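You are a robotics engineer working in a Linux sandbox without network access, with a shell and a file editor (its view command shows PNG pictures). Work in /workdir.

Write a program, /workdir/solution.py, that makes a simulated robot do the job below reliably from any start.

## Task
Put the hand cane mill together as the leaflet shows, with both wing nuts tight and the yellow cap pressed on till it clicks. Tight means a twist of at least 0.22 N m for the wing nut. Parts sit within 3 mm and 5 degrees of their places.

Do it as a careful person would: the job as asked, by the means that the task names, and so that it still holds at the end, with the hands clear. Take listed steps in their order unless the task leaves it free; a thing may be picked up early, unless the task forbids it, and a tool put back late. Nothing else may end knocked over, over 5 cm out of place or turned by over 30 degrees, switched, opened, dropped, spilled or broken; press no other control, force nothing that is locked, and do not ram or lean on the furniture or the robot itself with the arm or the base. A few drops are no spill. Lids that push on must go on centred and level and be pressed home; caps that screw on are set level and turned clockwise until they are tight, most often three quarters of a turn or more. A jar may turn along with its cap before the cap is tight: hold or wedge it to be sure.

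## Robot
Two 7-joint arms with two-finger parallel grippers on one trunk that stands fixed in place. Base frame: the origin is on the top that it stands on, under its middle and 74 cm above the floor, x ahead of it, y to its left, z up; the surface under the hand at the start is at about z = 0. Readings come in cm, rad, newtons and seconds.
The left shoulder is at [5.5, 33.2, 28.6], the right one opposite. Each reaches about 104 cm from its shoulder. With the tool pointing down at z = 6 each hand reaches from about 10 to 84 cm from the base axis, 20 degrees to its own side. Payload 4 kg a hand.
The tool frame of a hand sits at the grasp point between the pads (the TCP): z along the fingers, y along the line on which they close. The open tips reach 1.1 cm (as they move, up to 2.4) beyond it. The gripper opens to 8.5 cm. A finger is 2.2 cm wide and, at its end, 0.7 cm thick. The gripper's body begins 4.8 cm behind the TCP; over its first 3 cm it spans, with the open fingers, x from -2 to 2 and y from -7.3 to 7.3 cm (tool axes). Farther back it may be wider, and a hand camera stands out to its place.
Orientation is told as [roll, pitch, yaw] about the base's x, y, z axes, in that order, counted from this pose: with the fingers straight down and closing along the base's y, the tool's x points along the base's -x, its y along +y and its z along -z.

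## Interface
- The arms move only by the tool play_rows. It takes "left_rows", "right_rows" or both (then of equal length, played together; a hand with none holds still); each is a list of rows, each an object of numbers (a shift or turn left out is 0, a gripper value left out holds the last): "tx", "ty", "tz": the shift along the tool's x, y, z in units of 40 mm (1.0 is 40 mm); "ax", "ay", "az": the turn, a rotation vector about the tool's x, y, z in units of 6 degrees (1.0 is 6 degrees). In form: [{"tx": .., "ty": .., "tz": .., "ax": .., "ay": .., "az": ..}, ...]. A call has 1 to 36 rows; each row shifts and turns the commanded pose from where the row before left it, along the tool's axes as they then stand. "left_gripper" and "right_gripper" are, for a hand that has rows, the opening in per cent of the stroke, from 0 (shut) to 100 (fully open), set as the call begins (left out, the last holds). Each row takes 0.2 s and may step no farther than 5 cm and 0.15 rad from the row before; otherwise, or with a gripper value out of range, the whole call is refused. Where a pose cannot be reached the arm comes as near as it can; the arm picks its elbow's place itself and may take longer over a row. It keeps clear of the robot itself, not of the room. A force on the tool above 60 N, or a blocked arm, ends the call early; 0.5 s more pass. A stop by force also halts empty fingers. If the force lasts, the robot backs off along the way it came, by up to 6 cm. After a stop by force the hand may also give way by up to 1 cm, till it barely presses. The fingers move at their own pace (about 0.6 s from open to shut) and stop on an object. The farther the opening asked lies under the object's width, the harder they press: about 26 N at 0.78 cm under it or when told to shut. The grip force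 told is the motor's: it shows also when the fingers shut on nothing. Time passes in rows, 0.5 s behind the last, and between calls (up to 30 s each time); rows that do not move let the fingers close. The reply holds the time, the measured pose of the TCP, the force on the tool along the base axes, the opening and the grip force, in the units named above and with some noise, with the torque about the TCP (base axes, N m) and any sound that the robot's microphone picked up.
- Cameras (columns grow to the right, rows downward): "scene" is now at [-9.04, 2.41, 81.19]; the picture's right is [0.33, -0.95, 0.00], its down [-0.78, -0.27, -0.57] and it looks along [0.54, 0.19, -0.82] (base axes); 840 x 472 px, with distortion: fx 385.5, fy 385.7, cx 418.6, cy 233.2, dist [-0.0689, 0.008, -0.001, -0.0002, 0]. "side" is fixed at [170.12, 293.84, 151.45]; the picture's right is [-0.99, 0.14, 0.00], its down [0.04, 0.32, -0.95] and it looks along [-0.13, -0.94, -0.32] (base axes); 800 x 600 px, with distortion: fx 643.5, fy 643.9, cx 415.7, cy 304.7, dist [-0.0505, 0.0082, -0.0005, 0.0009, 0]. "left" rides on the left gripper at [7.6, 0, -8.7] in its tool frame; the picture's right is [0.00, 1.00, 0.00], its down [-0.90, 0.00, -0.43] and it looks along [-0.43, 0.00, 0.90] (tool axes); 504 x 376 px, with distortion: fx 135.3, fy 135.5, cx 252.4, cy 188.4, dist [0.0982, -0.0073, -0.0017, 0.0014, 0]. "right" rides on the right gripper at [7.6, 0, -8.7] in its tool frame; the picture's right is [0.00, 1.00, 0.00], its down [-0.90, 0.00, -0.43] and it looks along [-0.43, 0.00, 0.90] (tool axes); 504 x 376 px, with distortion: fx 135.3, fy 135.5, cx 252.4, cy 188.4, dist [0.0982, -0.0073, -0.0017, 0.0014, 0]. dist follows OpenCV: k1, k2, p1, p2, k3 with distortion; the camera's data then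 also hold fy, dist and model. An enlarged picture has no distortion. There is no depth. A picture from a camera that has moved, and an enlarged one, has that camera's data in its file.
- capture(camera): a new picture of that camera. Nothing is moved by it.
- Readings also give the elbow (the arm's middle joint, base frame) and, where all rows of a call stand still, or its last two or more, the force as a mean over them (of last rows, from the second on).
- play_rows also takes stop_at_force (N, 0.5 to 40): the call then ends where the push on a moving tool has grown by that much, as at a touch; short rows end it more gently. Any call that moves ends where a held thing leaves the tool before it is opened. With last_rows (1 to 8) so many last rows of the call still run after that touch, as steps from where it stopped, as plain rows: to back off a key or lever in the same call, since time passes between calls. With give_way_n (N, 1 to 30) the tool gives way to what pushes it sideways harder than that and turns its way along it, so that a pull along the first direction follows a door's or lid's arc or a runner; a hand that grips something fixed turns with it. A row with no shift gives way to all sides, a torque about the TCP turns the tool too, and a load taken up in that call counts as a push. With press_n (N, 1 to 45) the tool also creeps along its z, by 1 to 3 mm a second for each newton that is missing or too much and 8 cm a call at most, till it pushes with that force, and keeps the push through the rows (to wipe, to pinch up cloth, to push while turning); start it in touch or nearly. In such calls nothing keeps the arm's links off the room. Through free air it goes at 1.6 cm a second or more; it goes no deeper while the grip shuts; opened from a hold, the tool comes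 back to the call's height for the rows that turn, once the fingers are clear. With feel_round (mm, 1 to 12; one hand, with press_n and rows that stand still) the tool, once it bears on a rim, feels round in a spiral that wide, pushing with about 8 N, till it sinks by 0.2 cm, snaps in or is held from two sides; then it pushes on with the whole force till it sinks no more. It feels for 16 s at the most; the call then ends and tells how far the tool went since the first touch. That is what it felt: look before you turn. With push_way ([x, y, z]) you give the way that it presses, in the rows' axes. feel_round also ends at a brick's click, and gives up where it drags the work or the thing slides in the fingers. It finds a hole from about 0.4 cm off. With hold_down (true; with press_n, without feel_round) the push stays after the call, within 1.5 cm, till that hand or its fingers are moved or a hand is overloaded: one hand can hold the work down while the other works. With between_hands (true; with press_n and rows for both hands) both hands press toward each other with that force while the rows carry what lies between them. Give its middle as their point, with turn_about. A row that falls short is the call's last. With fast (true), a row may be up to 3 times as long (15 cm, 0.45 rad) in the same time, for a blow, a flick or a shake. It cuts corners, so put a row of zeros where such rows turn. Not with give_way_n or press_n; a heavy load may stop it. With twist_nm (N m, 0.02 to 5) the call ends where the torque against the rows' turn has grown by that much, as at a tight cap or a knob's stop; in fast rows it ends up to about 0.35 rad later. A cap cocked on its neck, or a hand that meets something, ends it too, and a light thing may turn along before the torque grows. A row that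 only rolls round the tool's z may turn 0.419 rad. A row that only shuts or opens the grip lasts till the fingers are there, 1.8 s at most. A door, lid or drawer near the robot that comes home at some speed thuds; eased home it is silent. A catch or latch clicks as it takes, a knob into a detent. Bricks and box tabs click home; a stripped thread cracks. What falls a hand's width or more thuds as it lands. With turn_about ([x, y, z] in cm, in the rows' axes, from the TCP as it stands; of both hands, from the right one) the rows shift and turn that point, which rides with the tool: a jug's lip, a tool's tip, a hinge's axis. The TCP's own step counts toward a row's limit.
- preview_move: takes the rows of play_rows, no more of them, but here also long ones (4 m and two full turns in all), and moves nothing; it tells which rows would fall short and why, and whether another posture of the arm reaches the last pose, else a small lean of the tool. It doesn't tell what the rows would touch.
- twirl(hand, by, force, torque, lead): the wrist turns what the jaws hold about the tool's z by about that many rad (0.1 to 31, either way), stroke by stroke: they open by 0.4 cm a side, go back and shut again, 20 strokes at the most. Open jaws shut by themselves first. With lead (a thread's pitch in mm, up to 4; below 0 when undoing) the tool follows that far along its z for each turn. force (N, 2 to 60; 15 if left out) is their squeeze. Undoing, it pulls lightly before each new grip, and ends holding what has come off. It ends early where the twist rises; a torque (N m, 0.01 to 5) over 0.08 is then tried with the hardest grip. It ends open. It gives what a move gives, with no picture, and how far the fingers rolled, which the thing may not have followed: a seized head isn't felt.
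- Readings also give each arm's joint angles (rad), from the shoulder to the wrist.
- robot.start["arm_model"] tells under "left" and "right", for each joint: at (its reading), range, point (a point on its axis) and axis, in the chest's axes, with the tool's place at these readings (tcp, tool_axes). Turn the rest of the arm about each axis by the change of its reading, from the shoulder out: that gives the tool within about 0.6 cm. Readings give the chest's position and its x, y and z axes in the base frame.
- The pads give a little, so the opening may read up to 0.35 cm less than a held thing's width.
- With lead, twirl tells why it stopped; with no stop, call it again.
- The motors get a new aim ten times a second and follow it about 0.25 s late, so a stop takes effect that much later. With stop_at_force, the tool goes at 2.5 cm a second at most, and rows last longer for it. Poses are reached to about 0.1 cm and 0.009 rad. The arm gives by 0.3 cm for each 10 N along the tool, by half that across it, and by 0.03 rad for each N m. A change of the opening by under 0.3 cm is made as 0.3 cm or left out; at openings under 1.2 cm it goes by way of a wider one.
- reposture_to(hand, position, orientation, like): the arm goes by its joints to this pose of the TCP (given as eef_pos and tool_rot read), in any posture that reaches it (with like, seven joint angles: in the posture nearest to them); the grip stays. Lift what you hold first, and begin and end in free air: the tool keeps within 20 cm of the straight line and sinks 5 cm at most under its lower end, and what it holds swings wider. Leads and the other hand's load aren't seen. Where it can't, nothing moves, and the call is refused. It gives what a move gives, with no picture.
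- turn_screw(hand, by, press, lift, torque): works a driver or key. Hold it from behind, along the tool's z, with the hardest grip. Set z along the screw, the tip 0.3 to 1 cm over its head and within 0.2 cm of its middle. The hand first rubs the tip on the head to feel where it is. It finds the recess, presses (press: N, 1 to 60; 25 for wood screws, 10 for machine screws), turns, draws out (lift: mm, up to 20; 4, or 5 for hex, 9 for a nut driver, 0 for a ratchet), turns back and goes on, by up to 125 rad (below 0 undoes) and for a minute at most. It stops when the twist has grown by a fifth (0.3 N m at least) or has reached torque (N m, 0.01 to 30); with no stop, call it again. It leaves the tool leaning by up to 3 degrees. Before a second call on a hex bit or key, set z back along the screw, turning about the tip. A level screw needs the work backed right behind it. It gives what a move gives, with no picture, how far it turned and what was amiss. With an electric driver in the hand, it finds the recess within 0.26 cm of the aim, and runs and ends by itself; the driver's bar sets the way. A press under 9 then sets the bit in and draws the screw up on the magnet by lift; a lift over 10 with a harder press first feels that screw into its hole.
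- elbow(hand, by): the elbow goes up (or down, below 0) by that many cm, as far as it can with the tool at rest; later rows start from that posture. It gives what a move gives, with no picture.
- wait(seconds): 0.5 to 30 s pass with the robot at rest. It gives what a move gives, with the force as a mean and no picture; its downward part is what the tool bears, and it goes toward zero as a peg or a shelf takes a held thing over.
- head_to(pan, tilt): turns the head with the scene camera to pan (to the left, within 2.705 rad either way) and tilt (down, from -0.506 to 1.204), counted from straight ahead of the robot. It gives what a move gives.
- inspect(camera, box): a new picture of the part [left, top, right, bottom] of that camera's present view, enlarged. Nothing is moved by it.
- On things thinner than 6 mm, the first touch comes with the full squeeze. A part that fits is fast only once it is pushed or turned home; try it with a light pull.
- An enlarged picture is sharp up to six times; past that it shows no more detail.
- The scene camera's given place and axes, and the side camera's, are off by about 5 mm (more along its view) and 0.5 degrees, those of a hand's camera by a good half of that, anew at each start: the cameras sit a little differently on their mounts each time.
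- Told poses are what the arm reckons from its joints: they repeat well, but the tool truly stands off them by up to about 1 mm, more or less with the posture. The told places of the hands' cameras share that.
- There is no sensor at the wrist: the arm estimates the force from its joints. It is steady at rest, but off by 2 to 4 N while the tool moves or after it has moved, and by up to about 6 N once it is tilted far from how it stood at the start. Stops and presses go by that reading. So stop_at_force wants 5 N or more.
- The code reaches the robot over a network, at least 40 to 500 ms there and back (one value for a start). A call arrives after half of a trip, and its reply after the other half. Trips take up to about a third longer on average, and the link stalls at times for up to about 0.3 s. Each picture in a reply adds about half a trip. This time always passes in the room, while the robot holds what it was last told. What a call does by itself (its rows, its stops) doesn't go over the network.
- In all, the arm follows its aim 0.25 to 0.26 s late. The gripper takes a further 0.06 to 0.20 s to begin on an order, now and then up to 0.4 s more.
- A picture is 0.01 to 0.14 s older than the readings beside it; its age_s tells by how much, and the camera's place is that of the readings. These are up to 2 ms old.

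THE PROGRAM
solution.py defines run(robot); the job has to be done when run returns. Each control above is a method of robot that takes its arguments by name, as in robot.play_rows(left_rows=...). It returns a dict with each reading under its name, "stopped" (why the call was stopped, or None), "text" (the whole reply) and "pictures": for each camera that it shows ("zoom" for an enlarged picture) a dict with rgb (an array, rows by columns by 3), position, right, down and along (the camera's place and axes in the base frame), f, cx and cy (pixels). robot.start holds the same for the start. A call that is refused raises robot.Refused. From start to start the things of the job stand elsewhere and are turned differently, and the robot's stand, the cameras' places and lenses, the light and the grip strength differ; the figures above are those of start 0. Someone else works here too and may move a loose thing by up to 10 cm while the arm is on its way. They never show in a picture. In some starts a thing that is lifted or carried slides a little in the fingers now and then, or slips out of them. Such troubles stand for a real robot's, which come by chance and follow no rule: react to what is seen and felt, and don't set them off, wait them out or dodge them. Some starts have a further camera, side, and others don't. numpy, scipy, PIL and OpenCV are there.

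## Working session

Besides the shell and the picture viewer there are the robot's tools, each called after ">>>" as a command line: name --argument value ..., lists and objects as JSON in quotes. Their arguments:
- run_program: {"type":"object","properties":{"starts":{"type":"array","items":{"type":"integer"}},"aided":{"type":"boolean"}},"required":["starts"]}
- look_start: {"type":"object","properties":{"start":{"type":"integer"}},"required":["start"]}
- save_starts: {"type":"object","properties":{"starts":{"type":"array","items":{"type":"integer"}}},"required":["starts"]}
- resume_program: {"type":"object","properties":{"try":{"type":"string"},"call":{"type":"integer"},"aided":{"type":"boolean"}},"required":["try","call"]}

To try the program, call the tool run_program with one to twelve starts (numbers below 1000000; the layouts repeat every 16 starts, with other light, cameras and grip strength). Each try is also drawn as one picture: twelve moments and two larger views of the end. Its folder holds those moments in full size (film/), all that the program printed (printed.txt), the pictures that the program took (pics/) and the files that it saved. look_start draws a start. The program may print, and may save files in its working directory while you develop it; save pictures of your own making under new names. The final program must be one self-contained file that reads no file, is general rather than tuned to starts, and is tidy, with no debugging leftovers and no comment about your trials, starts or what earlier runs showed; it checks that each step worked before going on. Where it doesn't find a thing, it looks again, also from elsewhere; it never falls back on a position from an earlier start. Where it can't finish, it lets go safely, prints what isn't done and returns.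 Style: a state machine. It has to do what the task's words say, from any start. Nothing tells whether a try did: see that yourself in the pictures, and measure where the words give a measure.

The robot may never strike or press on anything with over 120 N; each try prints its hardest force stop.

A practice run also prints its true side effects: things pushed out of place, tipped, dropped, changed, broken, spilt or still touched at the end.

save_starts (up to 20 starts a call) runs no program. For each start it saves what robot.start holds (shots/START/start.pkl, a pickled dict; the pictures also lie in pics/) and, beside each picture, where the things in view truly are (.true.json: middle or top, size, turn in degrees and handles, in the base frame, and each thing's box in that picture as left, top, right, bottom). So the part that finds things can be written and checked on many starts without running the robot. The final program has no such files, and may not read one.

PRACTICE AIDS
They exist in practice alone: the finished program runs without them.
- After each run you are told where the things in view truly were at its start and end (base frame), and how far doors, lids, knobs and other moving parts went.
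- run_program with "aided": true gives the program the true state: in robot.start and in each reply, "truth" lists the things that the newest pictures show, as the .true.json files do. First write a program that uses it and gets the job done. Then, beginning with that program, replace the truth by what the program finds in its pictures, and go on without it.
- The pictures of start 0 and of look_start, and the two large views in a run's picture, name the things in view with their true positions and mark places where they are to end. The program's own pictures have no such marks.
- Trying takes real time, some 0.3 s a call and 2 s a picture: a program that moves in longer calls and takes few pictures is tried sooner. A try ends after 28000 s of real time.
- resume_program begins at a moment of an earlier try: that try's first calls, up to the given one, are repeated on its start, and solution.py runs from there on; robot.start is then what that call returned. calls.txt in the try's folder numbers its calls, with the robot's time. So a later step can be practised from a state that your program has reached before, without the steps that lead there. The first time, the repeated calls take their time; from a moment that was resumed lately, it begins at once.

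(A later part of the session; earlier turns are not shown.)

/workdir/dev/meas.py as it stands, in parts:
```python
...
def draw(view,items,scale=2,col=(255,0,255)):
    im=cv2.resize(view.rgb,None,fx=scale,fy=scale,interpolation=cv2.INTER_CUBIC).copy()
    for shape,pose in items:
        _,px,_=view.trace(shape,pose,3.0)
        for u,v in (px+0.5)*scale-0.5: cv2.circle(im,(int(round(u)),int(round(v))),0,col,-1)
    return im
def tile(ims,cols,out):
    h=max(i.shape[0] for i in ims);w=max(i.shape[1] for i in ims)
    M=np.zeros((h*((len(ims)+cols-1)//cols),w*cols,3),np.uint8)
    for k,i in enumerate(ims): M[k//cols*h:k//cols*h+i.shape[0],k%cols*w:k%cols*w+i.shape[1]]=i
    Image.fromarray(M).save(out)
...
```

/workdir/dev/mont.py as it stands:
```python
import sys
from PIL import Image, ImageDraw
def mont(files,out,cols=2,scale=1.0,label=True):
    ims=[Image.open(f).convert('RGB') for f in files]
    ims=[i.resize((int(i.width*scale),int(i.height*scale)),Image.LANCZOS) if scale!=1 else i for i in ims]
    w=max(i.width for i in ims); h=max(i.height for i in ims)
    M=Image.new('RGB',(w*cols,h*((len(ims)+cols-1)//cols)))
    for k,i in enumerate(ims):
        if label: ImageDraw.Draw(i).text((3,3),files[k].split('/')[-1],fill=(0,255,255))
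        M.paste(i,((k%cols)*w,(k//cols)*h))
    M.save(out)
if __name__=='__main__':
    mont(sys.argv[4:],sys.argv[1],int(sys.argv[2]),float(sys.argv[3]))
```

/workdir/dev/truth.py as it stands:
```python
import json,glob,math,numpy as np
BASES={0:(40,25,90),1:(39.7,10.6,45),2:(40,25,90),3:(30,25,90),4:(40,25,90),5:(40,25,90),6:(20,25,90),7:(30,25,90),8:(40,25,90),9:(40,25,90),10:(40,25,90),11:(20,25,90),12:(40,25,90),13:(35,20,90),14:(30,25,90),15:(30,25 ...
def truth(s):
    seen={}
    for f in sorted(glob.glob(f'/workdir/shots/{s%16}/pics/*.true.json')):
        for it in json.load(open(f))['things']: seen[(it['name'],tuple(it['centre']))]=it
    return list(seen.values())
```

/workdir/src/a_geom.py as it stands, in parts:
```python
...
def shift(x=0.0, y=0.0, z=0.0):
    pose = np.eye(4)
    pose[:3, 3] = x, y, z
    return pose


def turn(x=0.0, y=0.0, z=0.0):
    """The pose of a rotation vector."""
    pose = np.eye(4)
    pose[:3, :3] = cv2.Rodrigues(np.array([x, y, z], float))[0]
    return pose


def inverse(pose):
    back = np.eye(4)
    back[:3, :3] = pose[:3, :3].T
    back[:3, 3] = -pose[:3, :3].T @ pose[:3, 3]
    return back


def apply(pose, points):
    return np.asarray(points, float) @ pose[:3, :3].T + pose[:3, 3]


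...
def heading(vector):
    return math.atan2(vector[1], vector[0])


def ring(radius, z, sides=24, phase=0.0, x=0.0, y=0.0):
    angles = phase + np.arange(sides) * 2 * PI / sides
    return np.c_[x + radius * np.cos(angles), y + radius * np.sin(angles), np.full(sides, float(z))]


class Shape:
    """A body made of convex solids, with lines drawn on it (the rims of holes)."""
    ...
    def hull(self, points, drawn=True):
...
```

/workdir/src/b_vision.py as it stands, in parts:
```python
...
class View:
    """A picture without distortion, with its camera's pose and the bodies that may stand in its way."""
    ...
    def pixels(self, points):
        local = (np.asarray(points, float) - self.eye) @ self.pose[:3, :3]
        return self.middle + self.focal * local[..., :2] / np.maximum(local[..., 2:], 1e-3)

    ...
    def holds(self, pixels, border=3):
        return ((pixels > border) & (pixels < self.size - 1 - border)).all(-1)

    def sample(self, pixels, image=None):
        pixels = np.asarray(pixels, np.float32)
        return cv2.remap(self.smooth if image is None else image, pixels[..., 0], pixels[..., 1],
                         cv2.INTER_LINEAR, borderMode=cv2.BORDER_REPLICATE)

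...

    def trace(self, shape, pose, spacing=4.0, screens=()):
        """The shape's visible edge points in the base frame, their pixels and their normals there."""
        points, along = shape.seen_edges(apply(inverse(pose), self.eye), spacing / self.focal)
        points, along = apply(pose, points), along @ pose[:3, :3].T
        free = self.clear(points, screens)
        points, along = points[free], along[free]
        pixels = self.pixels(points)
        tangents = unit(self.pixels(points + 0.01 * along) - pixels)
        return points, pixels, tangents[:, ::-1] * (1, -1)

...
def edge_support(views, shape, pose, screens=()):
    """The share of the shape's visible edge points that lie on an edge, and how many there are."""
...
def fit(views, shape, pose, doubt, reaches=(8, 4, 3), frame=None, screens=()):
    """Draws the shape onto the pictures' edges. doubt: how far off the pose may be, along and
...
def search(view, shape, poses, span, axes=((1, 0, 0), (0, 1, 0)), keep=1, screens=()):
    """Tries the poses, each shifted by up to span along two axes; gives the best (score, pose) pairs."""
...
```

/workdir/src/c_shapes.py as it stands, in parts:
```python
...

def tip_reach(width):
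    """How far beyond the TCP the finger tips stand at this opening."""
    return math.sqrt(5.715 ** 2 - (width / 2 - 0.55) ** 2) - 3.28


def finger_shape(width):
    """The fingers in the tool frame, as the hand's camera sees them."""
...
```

>>> run_program --starts '[2,3,4,5,6,7,8]'

```text
start 2: the program ran to its end; ended at 59 s after 31 calls; force stops 0; side effects: none; picture: runs/010_start2/film.png
truly, at the start (base frame, cm): flanged bush middle [43.4, 4.9, 1.3], turned -1.0 degrees; flanged bush middle [59.6, -23.6, 1.3], turned 90.0 degrees; flanged bush middle [47.0, -13.2, 1.3], turned -23.0 degrees; flanged bush middle [31.0, 23.9, 1.3], turned 165.0 degrees; flanged bush middle [49.9, 6.8, 1.3], turned -32.0 degrees; flanged bush middle [36.5, -25.5, 1.3], turned 127.0 degrees; short-shaft roller middle [20.2, 5.2, 7.7], turned 170.0 degrees; gear middle [32.9, 46.6, 1.2], turned 70.0 degrees; long-shaft roller middle [51.7, -21.8, 9.4], turned -81.0 degrees; gear middle [42.2, 49.8, 1.2], turned -49.0 degrees; short-shaft roller middle [54.9, -12.8, 7.7], turned 96.0 degrees; gear middle [56.5, 32.4, 1.2], turned -57.0 degrees; bearing plate middle [57.1, 9.1, 0.7], turned -94.0 degrees; crank middle [56.1, 61.8, 3.9], turned 30.0 degrees; cane guide middle [22.1, 25.1, 4.5], turned 47.0 degrees; wing nut middle [50.0, 53.2, 0.7], turned 113.0 degrees
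truly, at the end (base frame, cm): flanged bush middle [43.4, 4.9, 1.3], turned -1.0 degrees; flanged bush middle [59.6, -23.6, 1.3], turned 90.0 degrees; flanged bush middle [47.0, -13.2, 1.3], turned -23.0 degrees; flanged bush middle [31.0, 23.9, 1.3], turned 165.0 degrees; flanged bush middle [49.9, 6.8, 1.3], turned -32.0 degrees; flanged bush middle [36.5, -25.5, 1.3], turned 127.0 degrees; short-shaft roller middle [20.2, 5.2, 7.7], turned 170.0 degrees; gear middle [32.9, 46.6, 1.2], turned 70.0 degrees; long-shaft roller middle [51.7, -21.8, 9.4], turned -81.0 degrees; gear middle [42.2, 49.8, 1.2], turned -49.0 degrees; short-shaft roller middle [54.9, -12.8, 7.7], turned 96.0 degrees; gear middle [56.5, 32.4, 1.2], turned -57.0 degrees; bearing plate middle [57.1, 9.1, 0.7], turned -94.0 degrees; crank middle [56.1, 61.8, 3.9], turned 30.0 degrees; cane guide middle [22.1, 25.1, 4.5], turned 47.0 degrees; wing nut middle [50.0, 53.2, 0.7], turned 113.0 degrees
cal True [ 0.02741867  0.11185335 -0.48174215] [-0.00075398 -0.00036497  0.00137826]
cal True [-0.12353227 -0.30336694 -0.30660405] [-0.00277441  0.00105941  0.00106271]

start 3: the program ran to its end; ended at 46 s after 31 calls; force stops 0; side effects: none; picture: runs/010_start3/film.png
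truly, at the start (base frame, cm): flanged bush middle [48.0, 12.2, 1.3], turned -68.0 degrees; flanged bush middle [41.2, 7.6, 1.3], turned 126.0 degrees; flanged bush middle [46.1, -23.0, 1.3], turned -33.0 degrees; flanged bush middle [16.3, 1.9, 1.3], turned -48.0 degrees; flanged bush middle [50.1, -15.8, 1.3], turned -103.0 degrees; flanged bush middle [15.5, -26.1, 1.3], turned -96.0 degrees; short-shaft roller middle [35.8, -9.9, 7.7], turned -76.0 degrees; gear middle [41.4, 54.7, 1.2], turned -180.0 degrees; long-shaft roller middle [16.2, 18.1, 9.4], turned 100.0 degrees; gear middle [32.8, 65.2, 1.2], turned -100.0 degrees; short-shaft roller middle [46.8, -6.9, 7.7], turned -102.0 degrees; gear middle [16.1, 27.6, 1.2], turned -172.0 degrees; bearing plate middle [42.6, 35.2, 0.7], turned 88.0 degrees; crank middle [18.9, 40.0, 3.9], turned -67.0 degrees; cane guide middle [30.8, 57.7, 4.5], turned -1.0 degrees; wing nut middle [21.7, 71.1, 0.7], turned 38.0 degrees
truly, at the end (base frame, cm): flanged bush middle [48.0, 12.2, 1.3], turned -68.0 degrees; flanged bush middle [41.2, 7.6, 1.3], turned 126.0 degrees; flanged bush middle [46.1, -23.0, 1.3], turned -33.0 degrees; flanged bush middle [16.3, 1.9, 1.3], turned -48.0 degrees; flanged bush middle [50.1, -15.8, 1.3], turned -103.0 degrees; flanged bush middle [15.5, -26.1, 1.3], turned -96.0 degrees; short-shaft roller middle [35.8, -9.9, 7.7], turned -76.0 degrees; gear middle [41.4, 54.7, 1.2], turned -180.0 degrees; long-shaft roller middle [16.2, 18.1, 9.4], turned 100.0 degrees; gear middle [32.8, 65.2, 1.2], turned -100.0 degrees; short-shaft roller middle [46.8, -6.9, 7.7], turned -102.0 degrees; gear middle [16.1, 27.6, 1.2], turned -172.0 degrees; bearing plate middle [42.6, 35.2, 0.7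], turned 88.0 degrees; crank middle [18.9, 40.0, 3.9], turned -67.0 degrees; cane guide middle [30.8, 57.7, 4.5], turned -1.0 degrees; wing nut middle [21.7, 71.1, 0.7], turned 38.0 degrees
cal True [-0.11215009  0.33668677 -0.07841302] [-0.0032487   0.00295666 -0.00459782]
cal True [-0.04618712  0.12780086  0.55899102] [0.0009722  0.00226249 0.00176902]

start 4: the program ran to its end; ended at 62 s after 32 calls; force stops 0; side effects: none; picture: runs/010_start4/film.png
truly, at the start (base frame, cm): flanged bush middle [60.8, -3.6, 1.3], turned 84.0 degrees; flanged bush middle [31.2, 11.9, 1.3], turned 48.0 degrees; flanged bush middle [46.4, -20.6, 1.3], turned 160.0 degrees; flanged bush middle [47.3, -7.0, 1.3], turned -171.0 degrees; flanged bush middle [53.6, -4.0, 1.3], turned -99.0 degrees; flanged bush middle [58.6, -11.1, 1.3], turned -158.0 degrees; short-shaft roller middle [37.4, -23.2, 2.6], turned 72.0 degrees; gear middle [24.9, 39.1, 1.2], turned -91.0 degrees; long-shaft roller middle [38.2, 7.3, 9.4], turned 168.0 degrees; gear middle [42.3, 67.4, 1.2], turned 88.0 degrees; short-shaft roller middle [53.8, 4.6, 7.7], turned -151.0 degrees; gear middle [29.4, 53.5, 1.2], turned 156.0 degrees; bearing plate middle [57.7, 30.3, 0.7], turned 88.0 degrees; crank middle [26.4, 69.6, 3.9], turned 53.0 degrees; cane guide middle [51.1, 64.9, 4.5], turned 104.0 degrees; wing nut middle [41.0, 56.0, 0.7], turned -173.0 degrees
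truly, at the end (base frame, cm): flanged bush middle [60.8, -3.6, 1.3], turned 84.0 degrees; flanged bush middle [31.2, 11.9, 1.3], turned 48.0 degrees; flanged bush middle [46.4, -20.6, 1.3], turned 160.0 degrees; flanged bush middle [47.3, -7.0, 1.3], turned -171.0 degrees; flanged bush middle [53.6, -4.0, 1.3], turned -99.0 degrees; flanged bush middle [58.6, -11.1, 1.3], turned -158.0 degrees; short-shaft roller middle [37.4, -23.2, 2.6], turned 72.0 degrees; gear middle [24.9, 39.1, 1.2], turned -91.0 degrees; long-shaft roller middle [38.2, 7.3, 9.4], turned 168.0 degrees; gear middle [42.3, 67.4, 1.2], turned 88.0 degrees; short-shaft roller middle [53.8, 4.6, 7.7], turned -151.0 degrees; gear middle [29.4, 53.5, 1.2], turned 156.0 degrees; bearing plate middle [57.7, 30.3, 0.7], turned 88.0 degrees; crank middle [26.4, 69.6, 3.9], turned 53.0 degrees; cane guide middle [51.1, 64.9, 4.5], turned 104.0 degrees; wing nut middle [41.0, 56.0, 0.7], turned -173.0 degrees
cal True [-0.11199992 -0.00729455  0.21354531] [-0.00310789 -0.00140625  0.00086712]
cal True [-0.39692389 -0.12942067  0.36201905] [-3.95502095e-03  3.72877838e-05  2.20009755e-03]

start 5: the program ran to its end; ended at 67 s after 31 calls; force stops 0; side effects: none; picture: runs/010_start5/film.png
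truly, at the start (base frame, cm): flanged bush middle [61.4, -5.0, 1.3], turned 93.0 degrees; flanged bush middle [31.0, 21.1, 1.3], turned -146.0 degrees; flanged bush middle [62.8, 28.7, 1.3], turned -120.0 degrees; flanged bush middle [48.5, 5.2, 1.3], turned -77.0 degrees; flanged bush middle [50.4, 22.5, 1.3], turned 51.0 degrees; flanged bush middle [57.7, 5.4, 1.3], turned -141.0 degrees; short-shaft roller middle [45.5, -29.6, 2.6], turned 7.0 degrees; gear middle [43.7, 45.3, 1.2], turned 43.0 degrees; long-shaft roller middle [25.2, 7.4, 9.4], turned 86.0 degrees; gear middle [31.8, 34.8, 1.2], turned -89.0 degrees; short-shaft roller middle [54.5, -10.1, 7.7], turned -21.0 degrees; gear middle [53.9, 74.1, 1.2], turned -67.0 degrees; bearing plate middle [56.5, 25.0, 0.7], turned 90.0 degrees; crank middle [36.8, 65.0, 3.9], turned 111.0 degrees; cane guide middle [47.2, 56.0, 4.5], turned -154.0 degrees; wing nut middle [32.9, 76.9, 0.7], turned -106.0 degrees
truly, at the end (base frame, cm): flanged bush middle [61.4, -5.0, 1.3], turned 93.0 degrees; flanged bush middle [31.0, 21.1, 1.3], turned -146.0 degrees; flanged bush middle [62.8, 28.7, 1.3], turned -120.0 degrees; flanged bush middle [48.5, 5.2, 1.3], turned -77.0 degrees; flanged bush middle [50.4, 22.5, 1.3], turned 51.0 degrees; flanged bush middle [57.7, 5.4, 1.3], turned -141.0 degrees; short-shaft roller middle [45.5, -29.6, 2.6], turned 7.0 degrees; gear middle [43.7, 45.3, 1.2], turned 43.0 degrees; long-shaft roller middle [25.2, 7.4, 9.4], turned 86.0 degrees; gear middle [31.8, 34.8, 1.2], turned -89.0 degrees; short-shaft roller middle [54.5, -10.1, 7.7], turned -21.0 degrees; gear middle [53.9, 74.1, 1.2], turned -67.0 degrees; bearing plate middle [56.5, 25.0, 0.7], turned 90.0 degrees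; crank middle [36.8, 65.0, 3.9], turned 111.0 degrees; cane guide middle [47.2, 56.0, 4.5], turned -154.0 degrees; wing nut middle [32.9, 76.9, 0.7], turned -106.0 degrees
cal True [-0.17025798  0.18964414  0.30177599] [-0.00177114 -0.00048516 -0.00254379]
cal True [-0.18249496  0.06522514 -0.10115492] [ 0.00051168 -0.00146483  0.0005065 ]

start 6: the program ran to its end; ended at 56 s after 31 calls; force stops 0; side effects: none; picture: runs/010_start6/film.png
truly, at the start (base frame, cm): flanged bush middle [26.7, 2.0, 1.3], turned -22.0 degrees; flanged bush middle [10.1, 14.0, 1.3], turned -170.0 degrees; flanged bush middle [31.7, -7.2, 1.3], turned -145.0 degrees; flanged bush middle [31.5, -15.6, 1.3], turned 44.0 degrees; flanged bush middle [40.1, -4.6, 1.3], turned -161.0 degrees; flanged bush middle [25.2, -11.1, 1.3], turned -140.0 degrees; short-shaft roller middle [5.9, -19.9, 7.7], turned -90.0 degrees; gear middle [27.6, 44.9, 1.2], turned -73.0 degrees; long-shaft roller middle [34.4, 3.3, 9.4], turned -119.0 degrees; gear middle [41.1, 52.2, 1.2], turned -157.0 degrees; short-shaft roller middle [22.1, -26.2, 7.7], turned -106.0 degrees; gear middle [16.0, 48.9, 1.2], turned -100.0 degrees; bearing plate middle [33.8, 23.0, 0.7], turned 91.0 degrees; crank middle [9.7, 57.2, 3.9], turned 180.0 degrees; cane guide middle [17.1, 75.9, 4.5], turned 58.0 degrees; wing nut middle [30.6, 79.4, 0.7], turned 5.0 degrees
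truly, at the end (base frame, cm): flanged bush middle [26.7, 2.0, 1.3], turned -22.0 degrees; flanged bush middle [10.1, 14.0, 1.3], turned -170.0 degrees; flanged bush middle [31.7, -7.2, 1.3], turned -145.0 degrees; flanged bush middle [31.5, -15.6, 1.3], turned 44.0 degrees; flanged bush middle [40.1, -4.6, 1.3], turned -161.0 degrees; flanged bush middle [25.2, -11.1, 1.3], turned -140.0 degrees; short-shaft roller middle [5.9, -19.9, 7.7], turned -90.0 degrees; gear middle [27.6, 44.9, 1.2], turned -73.0 degrees; long-shaft roller middle [34.4, 3.3, 9.4], turned -119.0 degrees; gear middle [41.1, 52.2, 1.2], turned -157.0 degrees; short-shaft roller middle [22.1, -26.2, 7.7], turned -106.0 degrees; gear middle [16.0, 48.9, 1.2], turned -100.0 degrees; bearing plate middle [33.8, 23.0, 0.7], turned 91.0 degrees; crank middle [9.7, 57.2, 3.9], turned 180.0 degrees; cane guide middle [17.1, 75.9, 4.5], turned 58.0 degrees; wing nut middle [30.6, 79.4, 0.7], turned 5.0 degrees
cal True [ 0.01559545 -0.07635569 -0.03657974] [-0.00225742 -0.00090036 -0.00315431]
cal True [ 0.24204946 -0.2957712  -0.15223527] [-0.00337004  0.00191532  0.00291817]

start 7: the program ran to its end; ended at 49 s after 31 calls; force stops 0; side effects: none; picture: runs/010_start7/film.png
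truly, at the start (base frame, cm): flanged bush middle [39.8, 5.1, 1.3], turned 81.0 degrees; flanged bush middle [39.1, -2.1, 1.3], turned -174.0 degrees; flanged bush middle [50.9, -10.4, 1.3], turned -167.0 degrees; flanged bush middle [18.2, 11.8, 1.3], turned -176.0 degrees; flanged bush middle [45.4, 14.0, 1.3], turned -89.0 degrees; flanged bush middle [8.2, 8.7, 1.3], turned -26.0 degrees; short-shaft roller middle [47.9, 5.2, 7.7], turned -144.0 degrees; gear middle [20.6, 26.4, 1.2], turned -95.0 degrees; long-shaft roller middle [41.1, -8.8, 9.4], turned 83.0 degrees; gear middle [40.2, 55.9, 1.2], turned 179.0 degrees; short-shaft roller middle [35.4, -20.3, 7.7], turned -88.0 degrees; gear middle [26.9, 43.9, 1.2], turned -58.0 degrees; bearing plate middle [45.8, 34.8, 0.7], turned 68.0 degrees; crank middle [44.8, 72.9, 3.9], turned 72.0 degrees; cane guide middle [29.3, 69.1, 4.5], turned -78.0 degrees; wing nut middle [33.5, 79.3, 0.7], turned 24.0 degrees
truly, at the end (base frame, cm): flanged bush middle [39.8, 5.1, 1.3], turned 81.0 degrees; flanged bush middle [39.1, -2.1, 1.3], turned -174.0 degrees; flanged bush middle [50.9, -10.4, 1.3], turned -167.0 degrees; flanged bush middle [18.2, 11.8, 1.3], turned -176.0 degrees; flanged bush middle [45.4, 14.0, 1.3], turned -89.0 degrees; flanged bush middle [8.2, 8.7, 1.3], turned -26.0 degrees; short-shaft roller middle [47.9, 5.2, 7.7], turned -144.0 degrees; gear middle [20.6, 26.4, 1.2], turned -95.0 degrees; long-shaft roller middle [41.1, -8.8, 9.4], turned 83.0 degrees; gear middle [40.2, 55.9, 1.2], turned 179.0 degrees; short-shaft roller middle [35.4, -20.3, 7.7], turned -88.0 degrees; gear middle [26.9, 43.9, 1.2], turned -58.0 degrees; bearing plate middle [45.8, 34.8, 0.7], turned 68.0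 degrees; crank middle [44.8, 72.9, 3.9], turned 72.0 degrees; cane guide middle [29.3, 69.1, 4.5], turned -78.0 degrees; wing nut middle [33.5, 79.3, 0.7], turned 24.0 degrees
cal True [0.17142834 0.17430666 0.06372139] [-0.00077196  0.00306058  0.00181132]
cal True [ 0.11440421  0.0888987  -0.19590222] [-1.28433422e-05  8.60793390e-04 -1.26845039e-03]

start 8: the program ran to its end; ended at 60 s after 31 calls; force stops 0; side effects: none; picture: runs/010_start8/film.png
truly, at the start (base frame, cm): flanged bush middle [44.2, 8.4, 1.3], turned 131.0 degrees; flanged bush middle [57.0, 6.7, 1.3], turned -16.0 degrees; flanged bush middle [44.0, -18.4, 1.3], turned -79.0 degrees; flanged bush middle [19.7, 21.2, 1.3], turned -118.0 degrees; flanged bush middle [57.4, -26.0, 1.3], turned -153.0 degrees; flanged bush middle [34.1, -30.0, 1.3], turned 95.0 degrees; short-shaft roller middle [30.5, 13.1, 2.6], turned 6.0 degrees; gear middle [45.9, 59.8, 1.2], turned 82.0 degrees; long-shaft roller middle [28.1, 26.0, 9.4], turned -109.0 degrees; gear middle [15.6, 34.4, 1.2], turned -93.0 degrees; short-shaft roller middle [50.7, -7.9, 7.7], turned 138.0 degrees; gear middle [37.0, 62.0, 1.2], turned 42.0 degrees; bearing plate middle [54.4, 25.0, 0.7], turned 92.0 degrees; crank middle [60.7, 70.3, 3.9], turned -104.0 degrees; cane guide middle [34.9, 53.9, 4.5], turned 98.0 degrees; wing nut middle [57.1, 43.3, 0.7], turned -28.0 degrees
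truly, at the end (base frame, cm): flanged bush middle [44.2, 8.4, 1.3], turned 131.0 degrees; flanged bush middle [57.0, 6.7, 1.3], turned -16.0 degrees; flanged bush middle [44.0, -18.4, 1.3], turned -79.0 degrees; flanged bush middle [19.7, 21.2, 1.3], turned -118.0 degrees; flanged bush middle [57.4, -26.0, 1.3], turned -153.0 degrees; flanged bush middle [34.1, -30.0, 1.3], turned 95.0 degrees; short-shaft roller middle [30.5, 13.1, 2.6], turned 6.0 degrees; gear middle [45.9, 59.8, 1.2], turned 82.0 degrees; long-shaft roller middle [28.1, 26.0, 9.4], turned -109.0 degrees; gear middle [15.6, 34.4, 1.2], turned -93.0 degrees; short-shaft roller middle [50.7, -7.9, 7.7], turned 138.0 degrees; gear middle [37.0, 62.0, 1.2], turned 42.0 degrees; bearing plate middle [54.4, 25.0, 0.7], turned 92.0 degrees; crank middle [60.7, 70.3, 3.9], turned -104.0 degrees; cane guide middle [34.9, 53.9, 4.5], turned 98.0 degrees; wing nut middle [57.1, 43.3, 0.7], turned -28.0 degrees
cal True [-0.04034317  0.09387007  0.54120387] [-0.00230811  0.00084561  0.0007763 ]
cal True [-0.01975173  0.05475531 -0.21365289] [-0.00076792  0.00221317 -0.00182356]
```

```bash
cd /workdir; ls -lt --time-style=full-iso runs | head -9; python3 dev/mont.py /tmp/m.png 3 0.6 $(ls runs/009*/pics/*scene.png runs/010*/pics/*scene.png | grep -v 000_)
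```

```text
total 64
drwxr-xr-x 4 agent agent 4096 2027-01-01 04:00:40.012543666 +0000 010_start5
drwxr-xr-x 4 agent agent 4096 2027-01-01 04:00:35.648543852 +0000 010_start2
drwxr-xr-x 4 agent agent 4096 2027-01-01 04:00:28.376544163 +0000 010_start7
drwxr-xr-x 4 agent agent 4096 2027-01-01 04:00:22.140544429 +0000 010_start4
drwxr-xr-x 4 agent agent 4096 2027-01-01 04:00:21.240544468 +0000 010_start6
drwxr-xr-x 4 agent agent 4096 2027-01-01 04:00:19.776544530 +0000 010_start8
drwxr-xr-x 4 agent agent 4096 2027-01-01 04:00:12.300544850 +0000 010_start3
drwxr-xr-x 4 agent agent 4096 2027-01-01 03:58:22.172549555 +0000 009_start1
```

View /tmp/m.png

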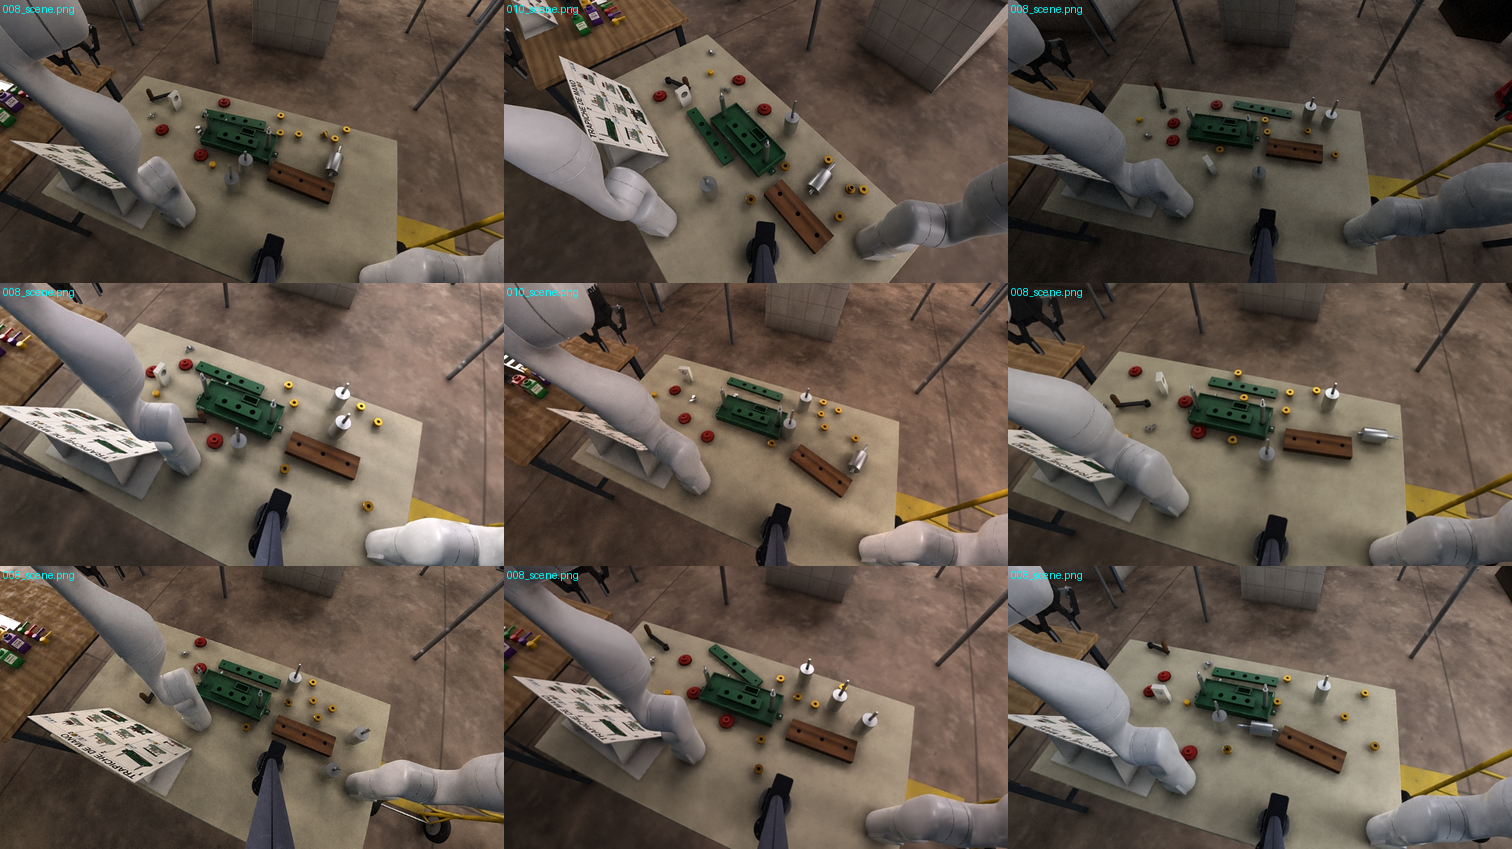

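```bash
cd /workdir && cat > dev/data.py <<'E'
import sys; sys.path[:0]=['/workdir/src','/workdir/dev']
from d_arm import *
from truth import *
import pickle,glob
np.set_printoptions(precision=2,suppress=True,linewidth=200)
def load(s):
    f=sorted(glob.glob(f'/workdir/runs/*_start{s}/survey.pkl'))[-1]; d=pickle.load(open(f,'rb')); V=[];W=[]
    for side,data,pose,tool,w in d['views']:
        if side=='scene': v=View(data,pose)
        else: v=View(data,tool@d['mount'][side],[(finger_shape(w),tool)])
        v.side=side; (W if 'dist' in data else V).append(v)
    return V,W,d['base']
E
python3 - <<'E'
import sys; sys.path[:0]=['/workdir/dev']
from data import *
import collections
from PIL import Image
acc=collections.defaultdict(list)
ims=[]
for s in range(9):
    V,W,base=load(s); T=truth(s)
    for side in('left','right'):
        G=apply(base,[(x,y,0) for x in np.arange(-52,53,1.) for y in np.arange(-20,22,1.)]); cs=[]
        for v in V:
            if v.side!=side: continue
            px=v.pixels(G); px=px[v.holds(px)]; c=v.sample(px[None])[0]; v.table=np.median(c,0); cs.append(v.table)
        cs=np.array(cs); print(s,side,np.log(cs[:,0]/cs[:,1]).round(2),np.log(cs[:,2]/cs[:,1]).round(2),cs[:,1].round())
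    for v in V:
        L=np.log((v.smooth+3)/(v.table+3))
        for it in T:
            c=np.array(it['centre']); n=it['name']
            if n=='crank': c[2]=1.7
            r={'flanged bush':1.2,'gear':2,'wing nut':.8,'crank':.4,'cane guide':.9,'bearing plate':1.8}.get(n,2)
            px=v.pixels(c+np.vstack([ring(r,0,12),ring(r*.75,0,12)]))
            if v.holds(px).all(): acc[n].append(v.sample(px[None],L)[0])
        px=v.pixels(G); px=px[v.holds(px)][::5]; acc['table'].append(v.sample(px[None],L)[0])
    if s in(0,2,5):
      for v in V[2:10:2]:
        L=np.log((v.smooth+3)/(v.table+3)); ims.append(v.rgb); ims.append(np.clip(128+np.dstack([L[...,0]-L[...,1],L[...,1]*.3,L[...,2]-L[...,1]])*450,0,255).astype(np.uint8))
for n,a in acc.items():
    a=np.vstack(a); q=[5,25,50,75,95]
    print(n.ljust(20),'r/g',np.percentile(a[:,0]-a[:,1],q),'b/g',np.percentile(a[:,2]-a[:,1],q),'g',np.percentile(a[:,1],q))
from meas import tile
tile([cv2.resize(i,None,fx=.6,fy=.6,interpolation=cv2.INTER_AREA) for i in ims],6,'/tmp/a.png')
E
```

```text
0 left [0.08 0.09 0.08 0.08 0.14 0.09 0.15 0.08] [-0.18 -0.18 -0.19 -0.19 -0.25 -0.19 -0.21 -0.17] [140. 147. 130. 123.  85. 128.  83. 145.]
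0 right [0.12 0.11] [-0.23 -0.39] [104.  55.]
1 left [0.08 0.09 0.08 0.08 0.16 0.09] [-0.15 -0.17 -0.16 -0.17 -0.16 -0.15] [133.  91. 119. 118.  69.  92.]
1 right [0.05 0.06 0.06 0.06] [-0.15 -0.18 -0.12 -0.19] [77. 72. 84. 64.]
2 left [0.08 0.07 0.08 0.08 0.13 0.09 0.12 0.08] [-0.14 -0.14 -0.14 -0.15 -0.2  -0.16 -0.16 -0.14] [ 96. 106. 100.  96.  72.  69.  65.  84.]
2 right [0.13 0.13] [-0.15 -0.17] [89. 88.]
3 left [0.06 0.07 0.06 0.06 0.08 0.08 0.06] [-0.13 -0.14 -0.13 -0.14 -0.15 -0.13 -0.11] [136. 129. 143. 132.  92.  88. 121.]
3 right [-0.    0.    0.01] [-0.08 -0.11 -0.14] [111. 110.  91.]
4 left [0.15 0.15 0.15 0.15 0.14 0.16 0.15] [-0.22 -0.22 -0.22 -0.22 -0.23 -0.21 -0.22] [100. 109.  98. 100.  79.  82.  94.]
4 right [0.14 0.15 0.16] [-0.2  -0.2  -0.21] [85. 72. 78.]
5 left [0.13 0.12 0.13 0.13 0.14 0.13 0.13] [-0.23 -0.22 -0.23 -0.23 -0.29 -0.21 -0.21] [120. 123. 118. 107.  81.  84. 121.]
5 right [0.11 0.1  0.1 ] [-0.18 -0.2  -0.23] [104.  95.  84.]
6 left [0.14 0.15 0.14 0.15 0.16 0.2  0.15 0.16] [-0.23 -0.24 -0.22 -0.24 -0.21 -0.23 -0.22 -0.23] [106.  92. 110.  99.  73.  59.  95.  71.]
6 right [0.07 0.04] [-0.32 -0.31] [58. 59.]
7 left [0.11 0.12 0.1  0.12 0.16 0.17 0.12] [-0.16 -0.17 -0.16 -0.18 -0.23 -0.18 -0.16] [104.  97. 128. 100.  66.  68.  88.]
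7 right [0.05 0.05 0.08] [-0.09 -0.12 -0.14] [90. 74. 69.]
8 left [0.06 0.05 0.06 0.07 0.04 0.06 0.14 0.06] [-0.15 -0.15 -0.17 -0.17 -0.2  -0.17 -0.13 -0.16] [147. 144. 135. 130. 105. 115.  79. 132.]
8 right [-0.02 -0.06] [-0.08 -0.05] [143.  86.]
gear                 r/g [0.95 1.18 1.29 1.4  1.51] b/g [-0.06 -0.    0.04  0.08  0.16] g [-2.02 -1.74 -1.53 -1.31 -1.01]
crank                r/g [-0.08 -0.07 -0.05 -0.04 -0.01] b/g [0.18 0.2  0.22 0.24 0.26] g [-1.71 -1.61 -1.54 -1.46 -1.14]
wing nut             r/g [-0.1  -0.07 -0.05 -0.02  0.02] b/g [-0.    0.05  0.14  0.17  0.2 ] g [-1.03 -0.53 -0.22  0.16  0.52]
table                r/g [-0.86 -0.05 -0.01  0.01  0.33] b/g [-0.27 -0.04 -0.    0.01  0.08] g [-1.04 -0.37 -0.    0.16  0.46]
cane guide           r/g [-0.07 -0.06 -0.05 -0.04 -0.02] b/g [0.08 0.11 0.13 0.14 0.15] g [-0.25  0.09  0.34  0.43  0.55]
bearing plate        r/g [-0.97 -0.9  -0.84 -0.77 -0.59] b/g [-0.28 -0.25 -0.22 -0.18 -0.09] g [-0.74 -0.45 -0.28 -0.16 -0.03]
flanged bush         r/g [0.17 0.24 0.27 0.29 0.36] b/g [-1.37 -1.18 -1.09 -0.98 -0.76] g [-1.38 -0.58 -0.37 -0.1   0.31]
short-shaft roller   r/g [-0.16 -0.1  -0.08 -0.07 -0.03] b/g [0.09 0.17 0.19 0.21 0.26] g [-0.35 -0.13  0.02  0.31  0.68]
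long-shaft roller    r/g [-0.12 -0.1  -0.09 -0.08 -0.04] b/g [0.14 0.18 0.2  0.21 0.36] g [-0.29 -0.12  0.03  0.2   0.61]
```

View /tmp/a.png

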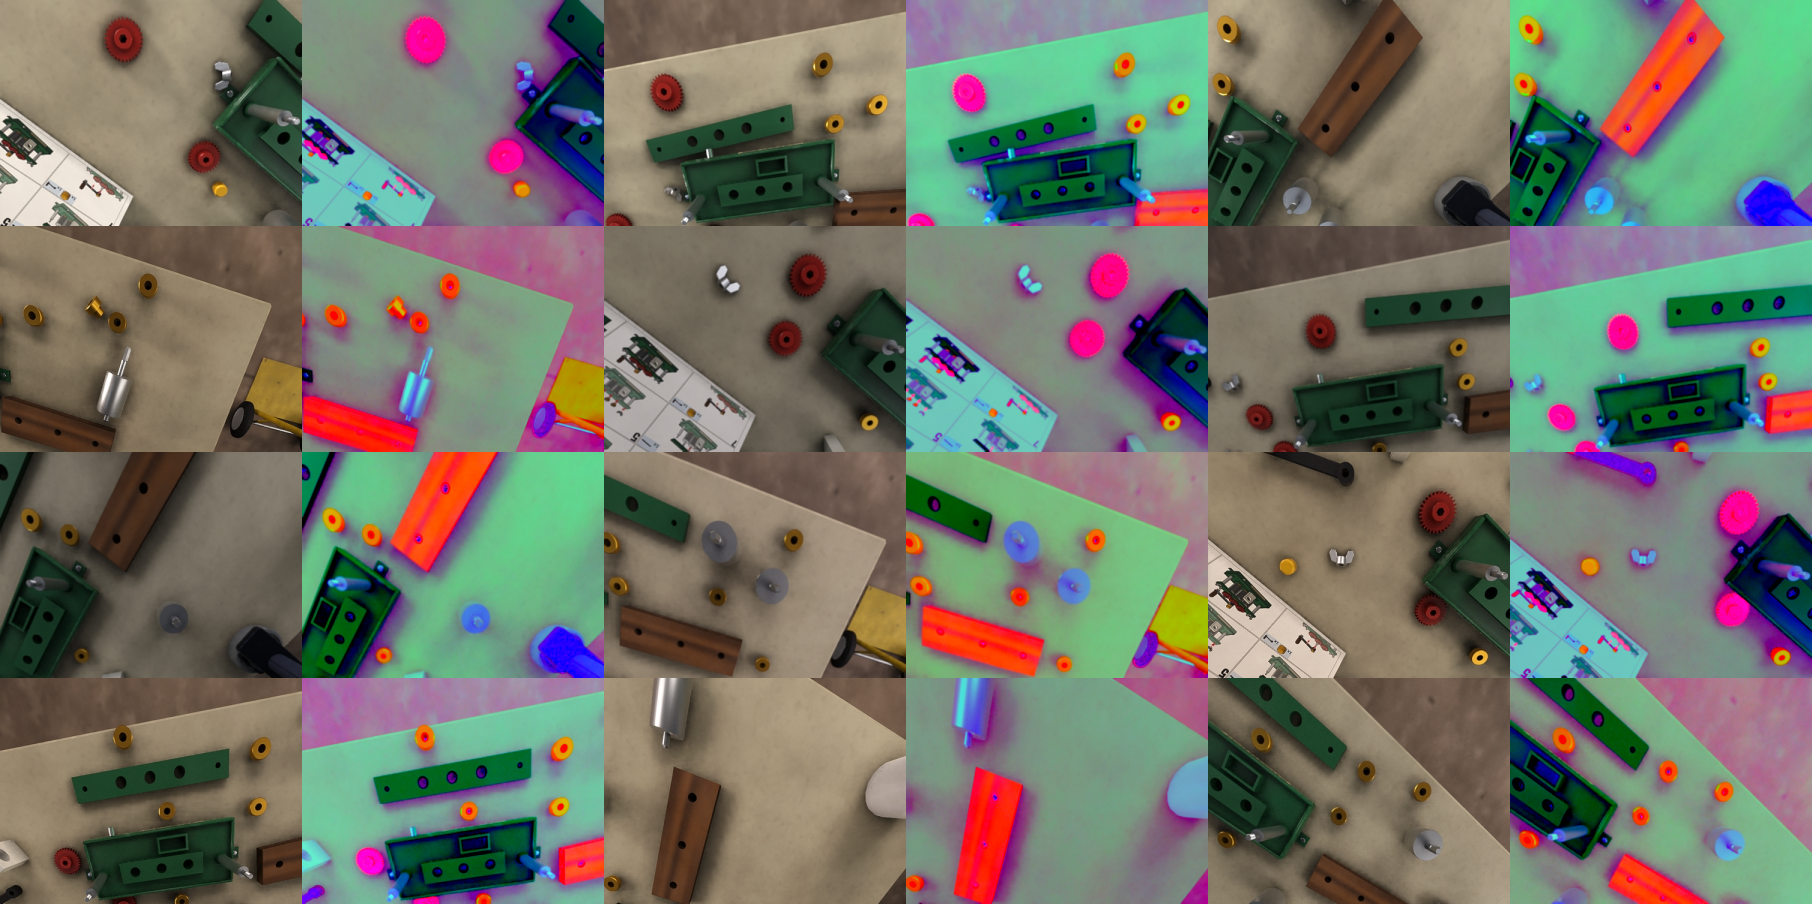

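```bash
cd /workdir && python3 - <<'E'
p='src/b_vision.py'; s=open(p).read()
s=s.replace('''    def trace(self''','''    def cover(self, shape, pose):
        """The pixels that the shape covers."""
        mask = np.zeros(self.size[::-1], np.uint8)
        for corners in shape.corners:
            pixels = np.clip(self.pixels(apply(pose, corners)), -5000, 5000)
            cv2.fillConvexPoly(mask, cv2.convexHull(np.round(pixels * 8).astype(np.int32)), 1, shift=3)
        return mask

    def trace(self''')
open(p,'w').write(s)
p='src/c_shapes.py'; s=open(p).read()
s=s.replace('''def tip_reach''','''def leaflet_shape():
    """The sheet on its stand. It leans back along x."""
    return Shape().hull([(x + back, y, z) for x, z in ((0, 0.5), (15, 26.5)) for y in (-21, 21) for back in (0, 0.2)])


def tip_reach''')
open(p,'w').write(s)
E
python3 - <<'E'
import sys; sys.path[:0]=['/workdir/dev']
from data import *
from meas import draw,tile
LF=leaflet_shape(); ims=[]
for s in range(9):
    V,W,base=load(s); v=W[0]
    X=apply(base,(38,35,0))
    t=[search(w,LF,[shift(X[0],X[1])@turn(z=heading(base[:,1])+a) for a in np.radians(np.arange(-40,41,3))],18,keep=4) for w in W]
    c=[fit(W+V,LF,p,np.array([1,1,1e-6,1e-6,1e-6,.1]),(10,6,3)) for _,p in t[0]+t[1]]
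    p=max(c,key=lambda p:edge_support(W+V,LF,p)[0]); q=inverse(base)@p
    print(s,q[:2,3],round(math.degrees(heading(q[:,0]))),edge_support(W+V,LF,p),p[:2,3])
    if s in(0,1,3,6): ims+=[draw(W[0],[(LF,p)],1)[:376,:504],draw(W[1],[(LF,p)],1),draw(V[0],[(LF,p)],1)]
tile(ims,3,'/tmp/a.png')
E
```

```text
0 [38.718 23.994] 88 (0.7625886302800211, 667) [15.944 63.844]
1 [32.556 24.882] 87 (0.8942272559679406, 708) [44.94 51.27]
2 [36.932 20.567] 88 (0.7708077616627345, 700) [19.021 62.994]
3 [36.001 22.357] 92 (0.8463682350234347, 713) [ 7.024 61.26 ]
4 [40.351 22.698] 90 (0.7174826067774075, 683) [17.801 64.732]
5 [37.153 23.621] 84 (0.6544697311657067, 646) [17.026 62.883]
6 [26.364 26.526] 89 (0.7781995685241877, 652) [-5.736 51.053]
7 [37.953 18.34 ] 83 (0.7602200445215219, 772) [11.413 63.091]
8 [37.956 22.14 ] 89 (0.6310069567616297, 685) [17.469 62.718]
```

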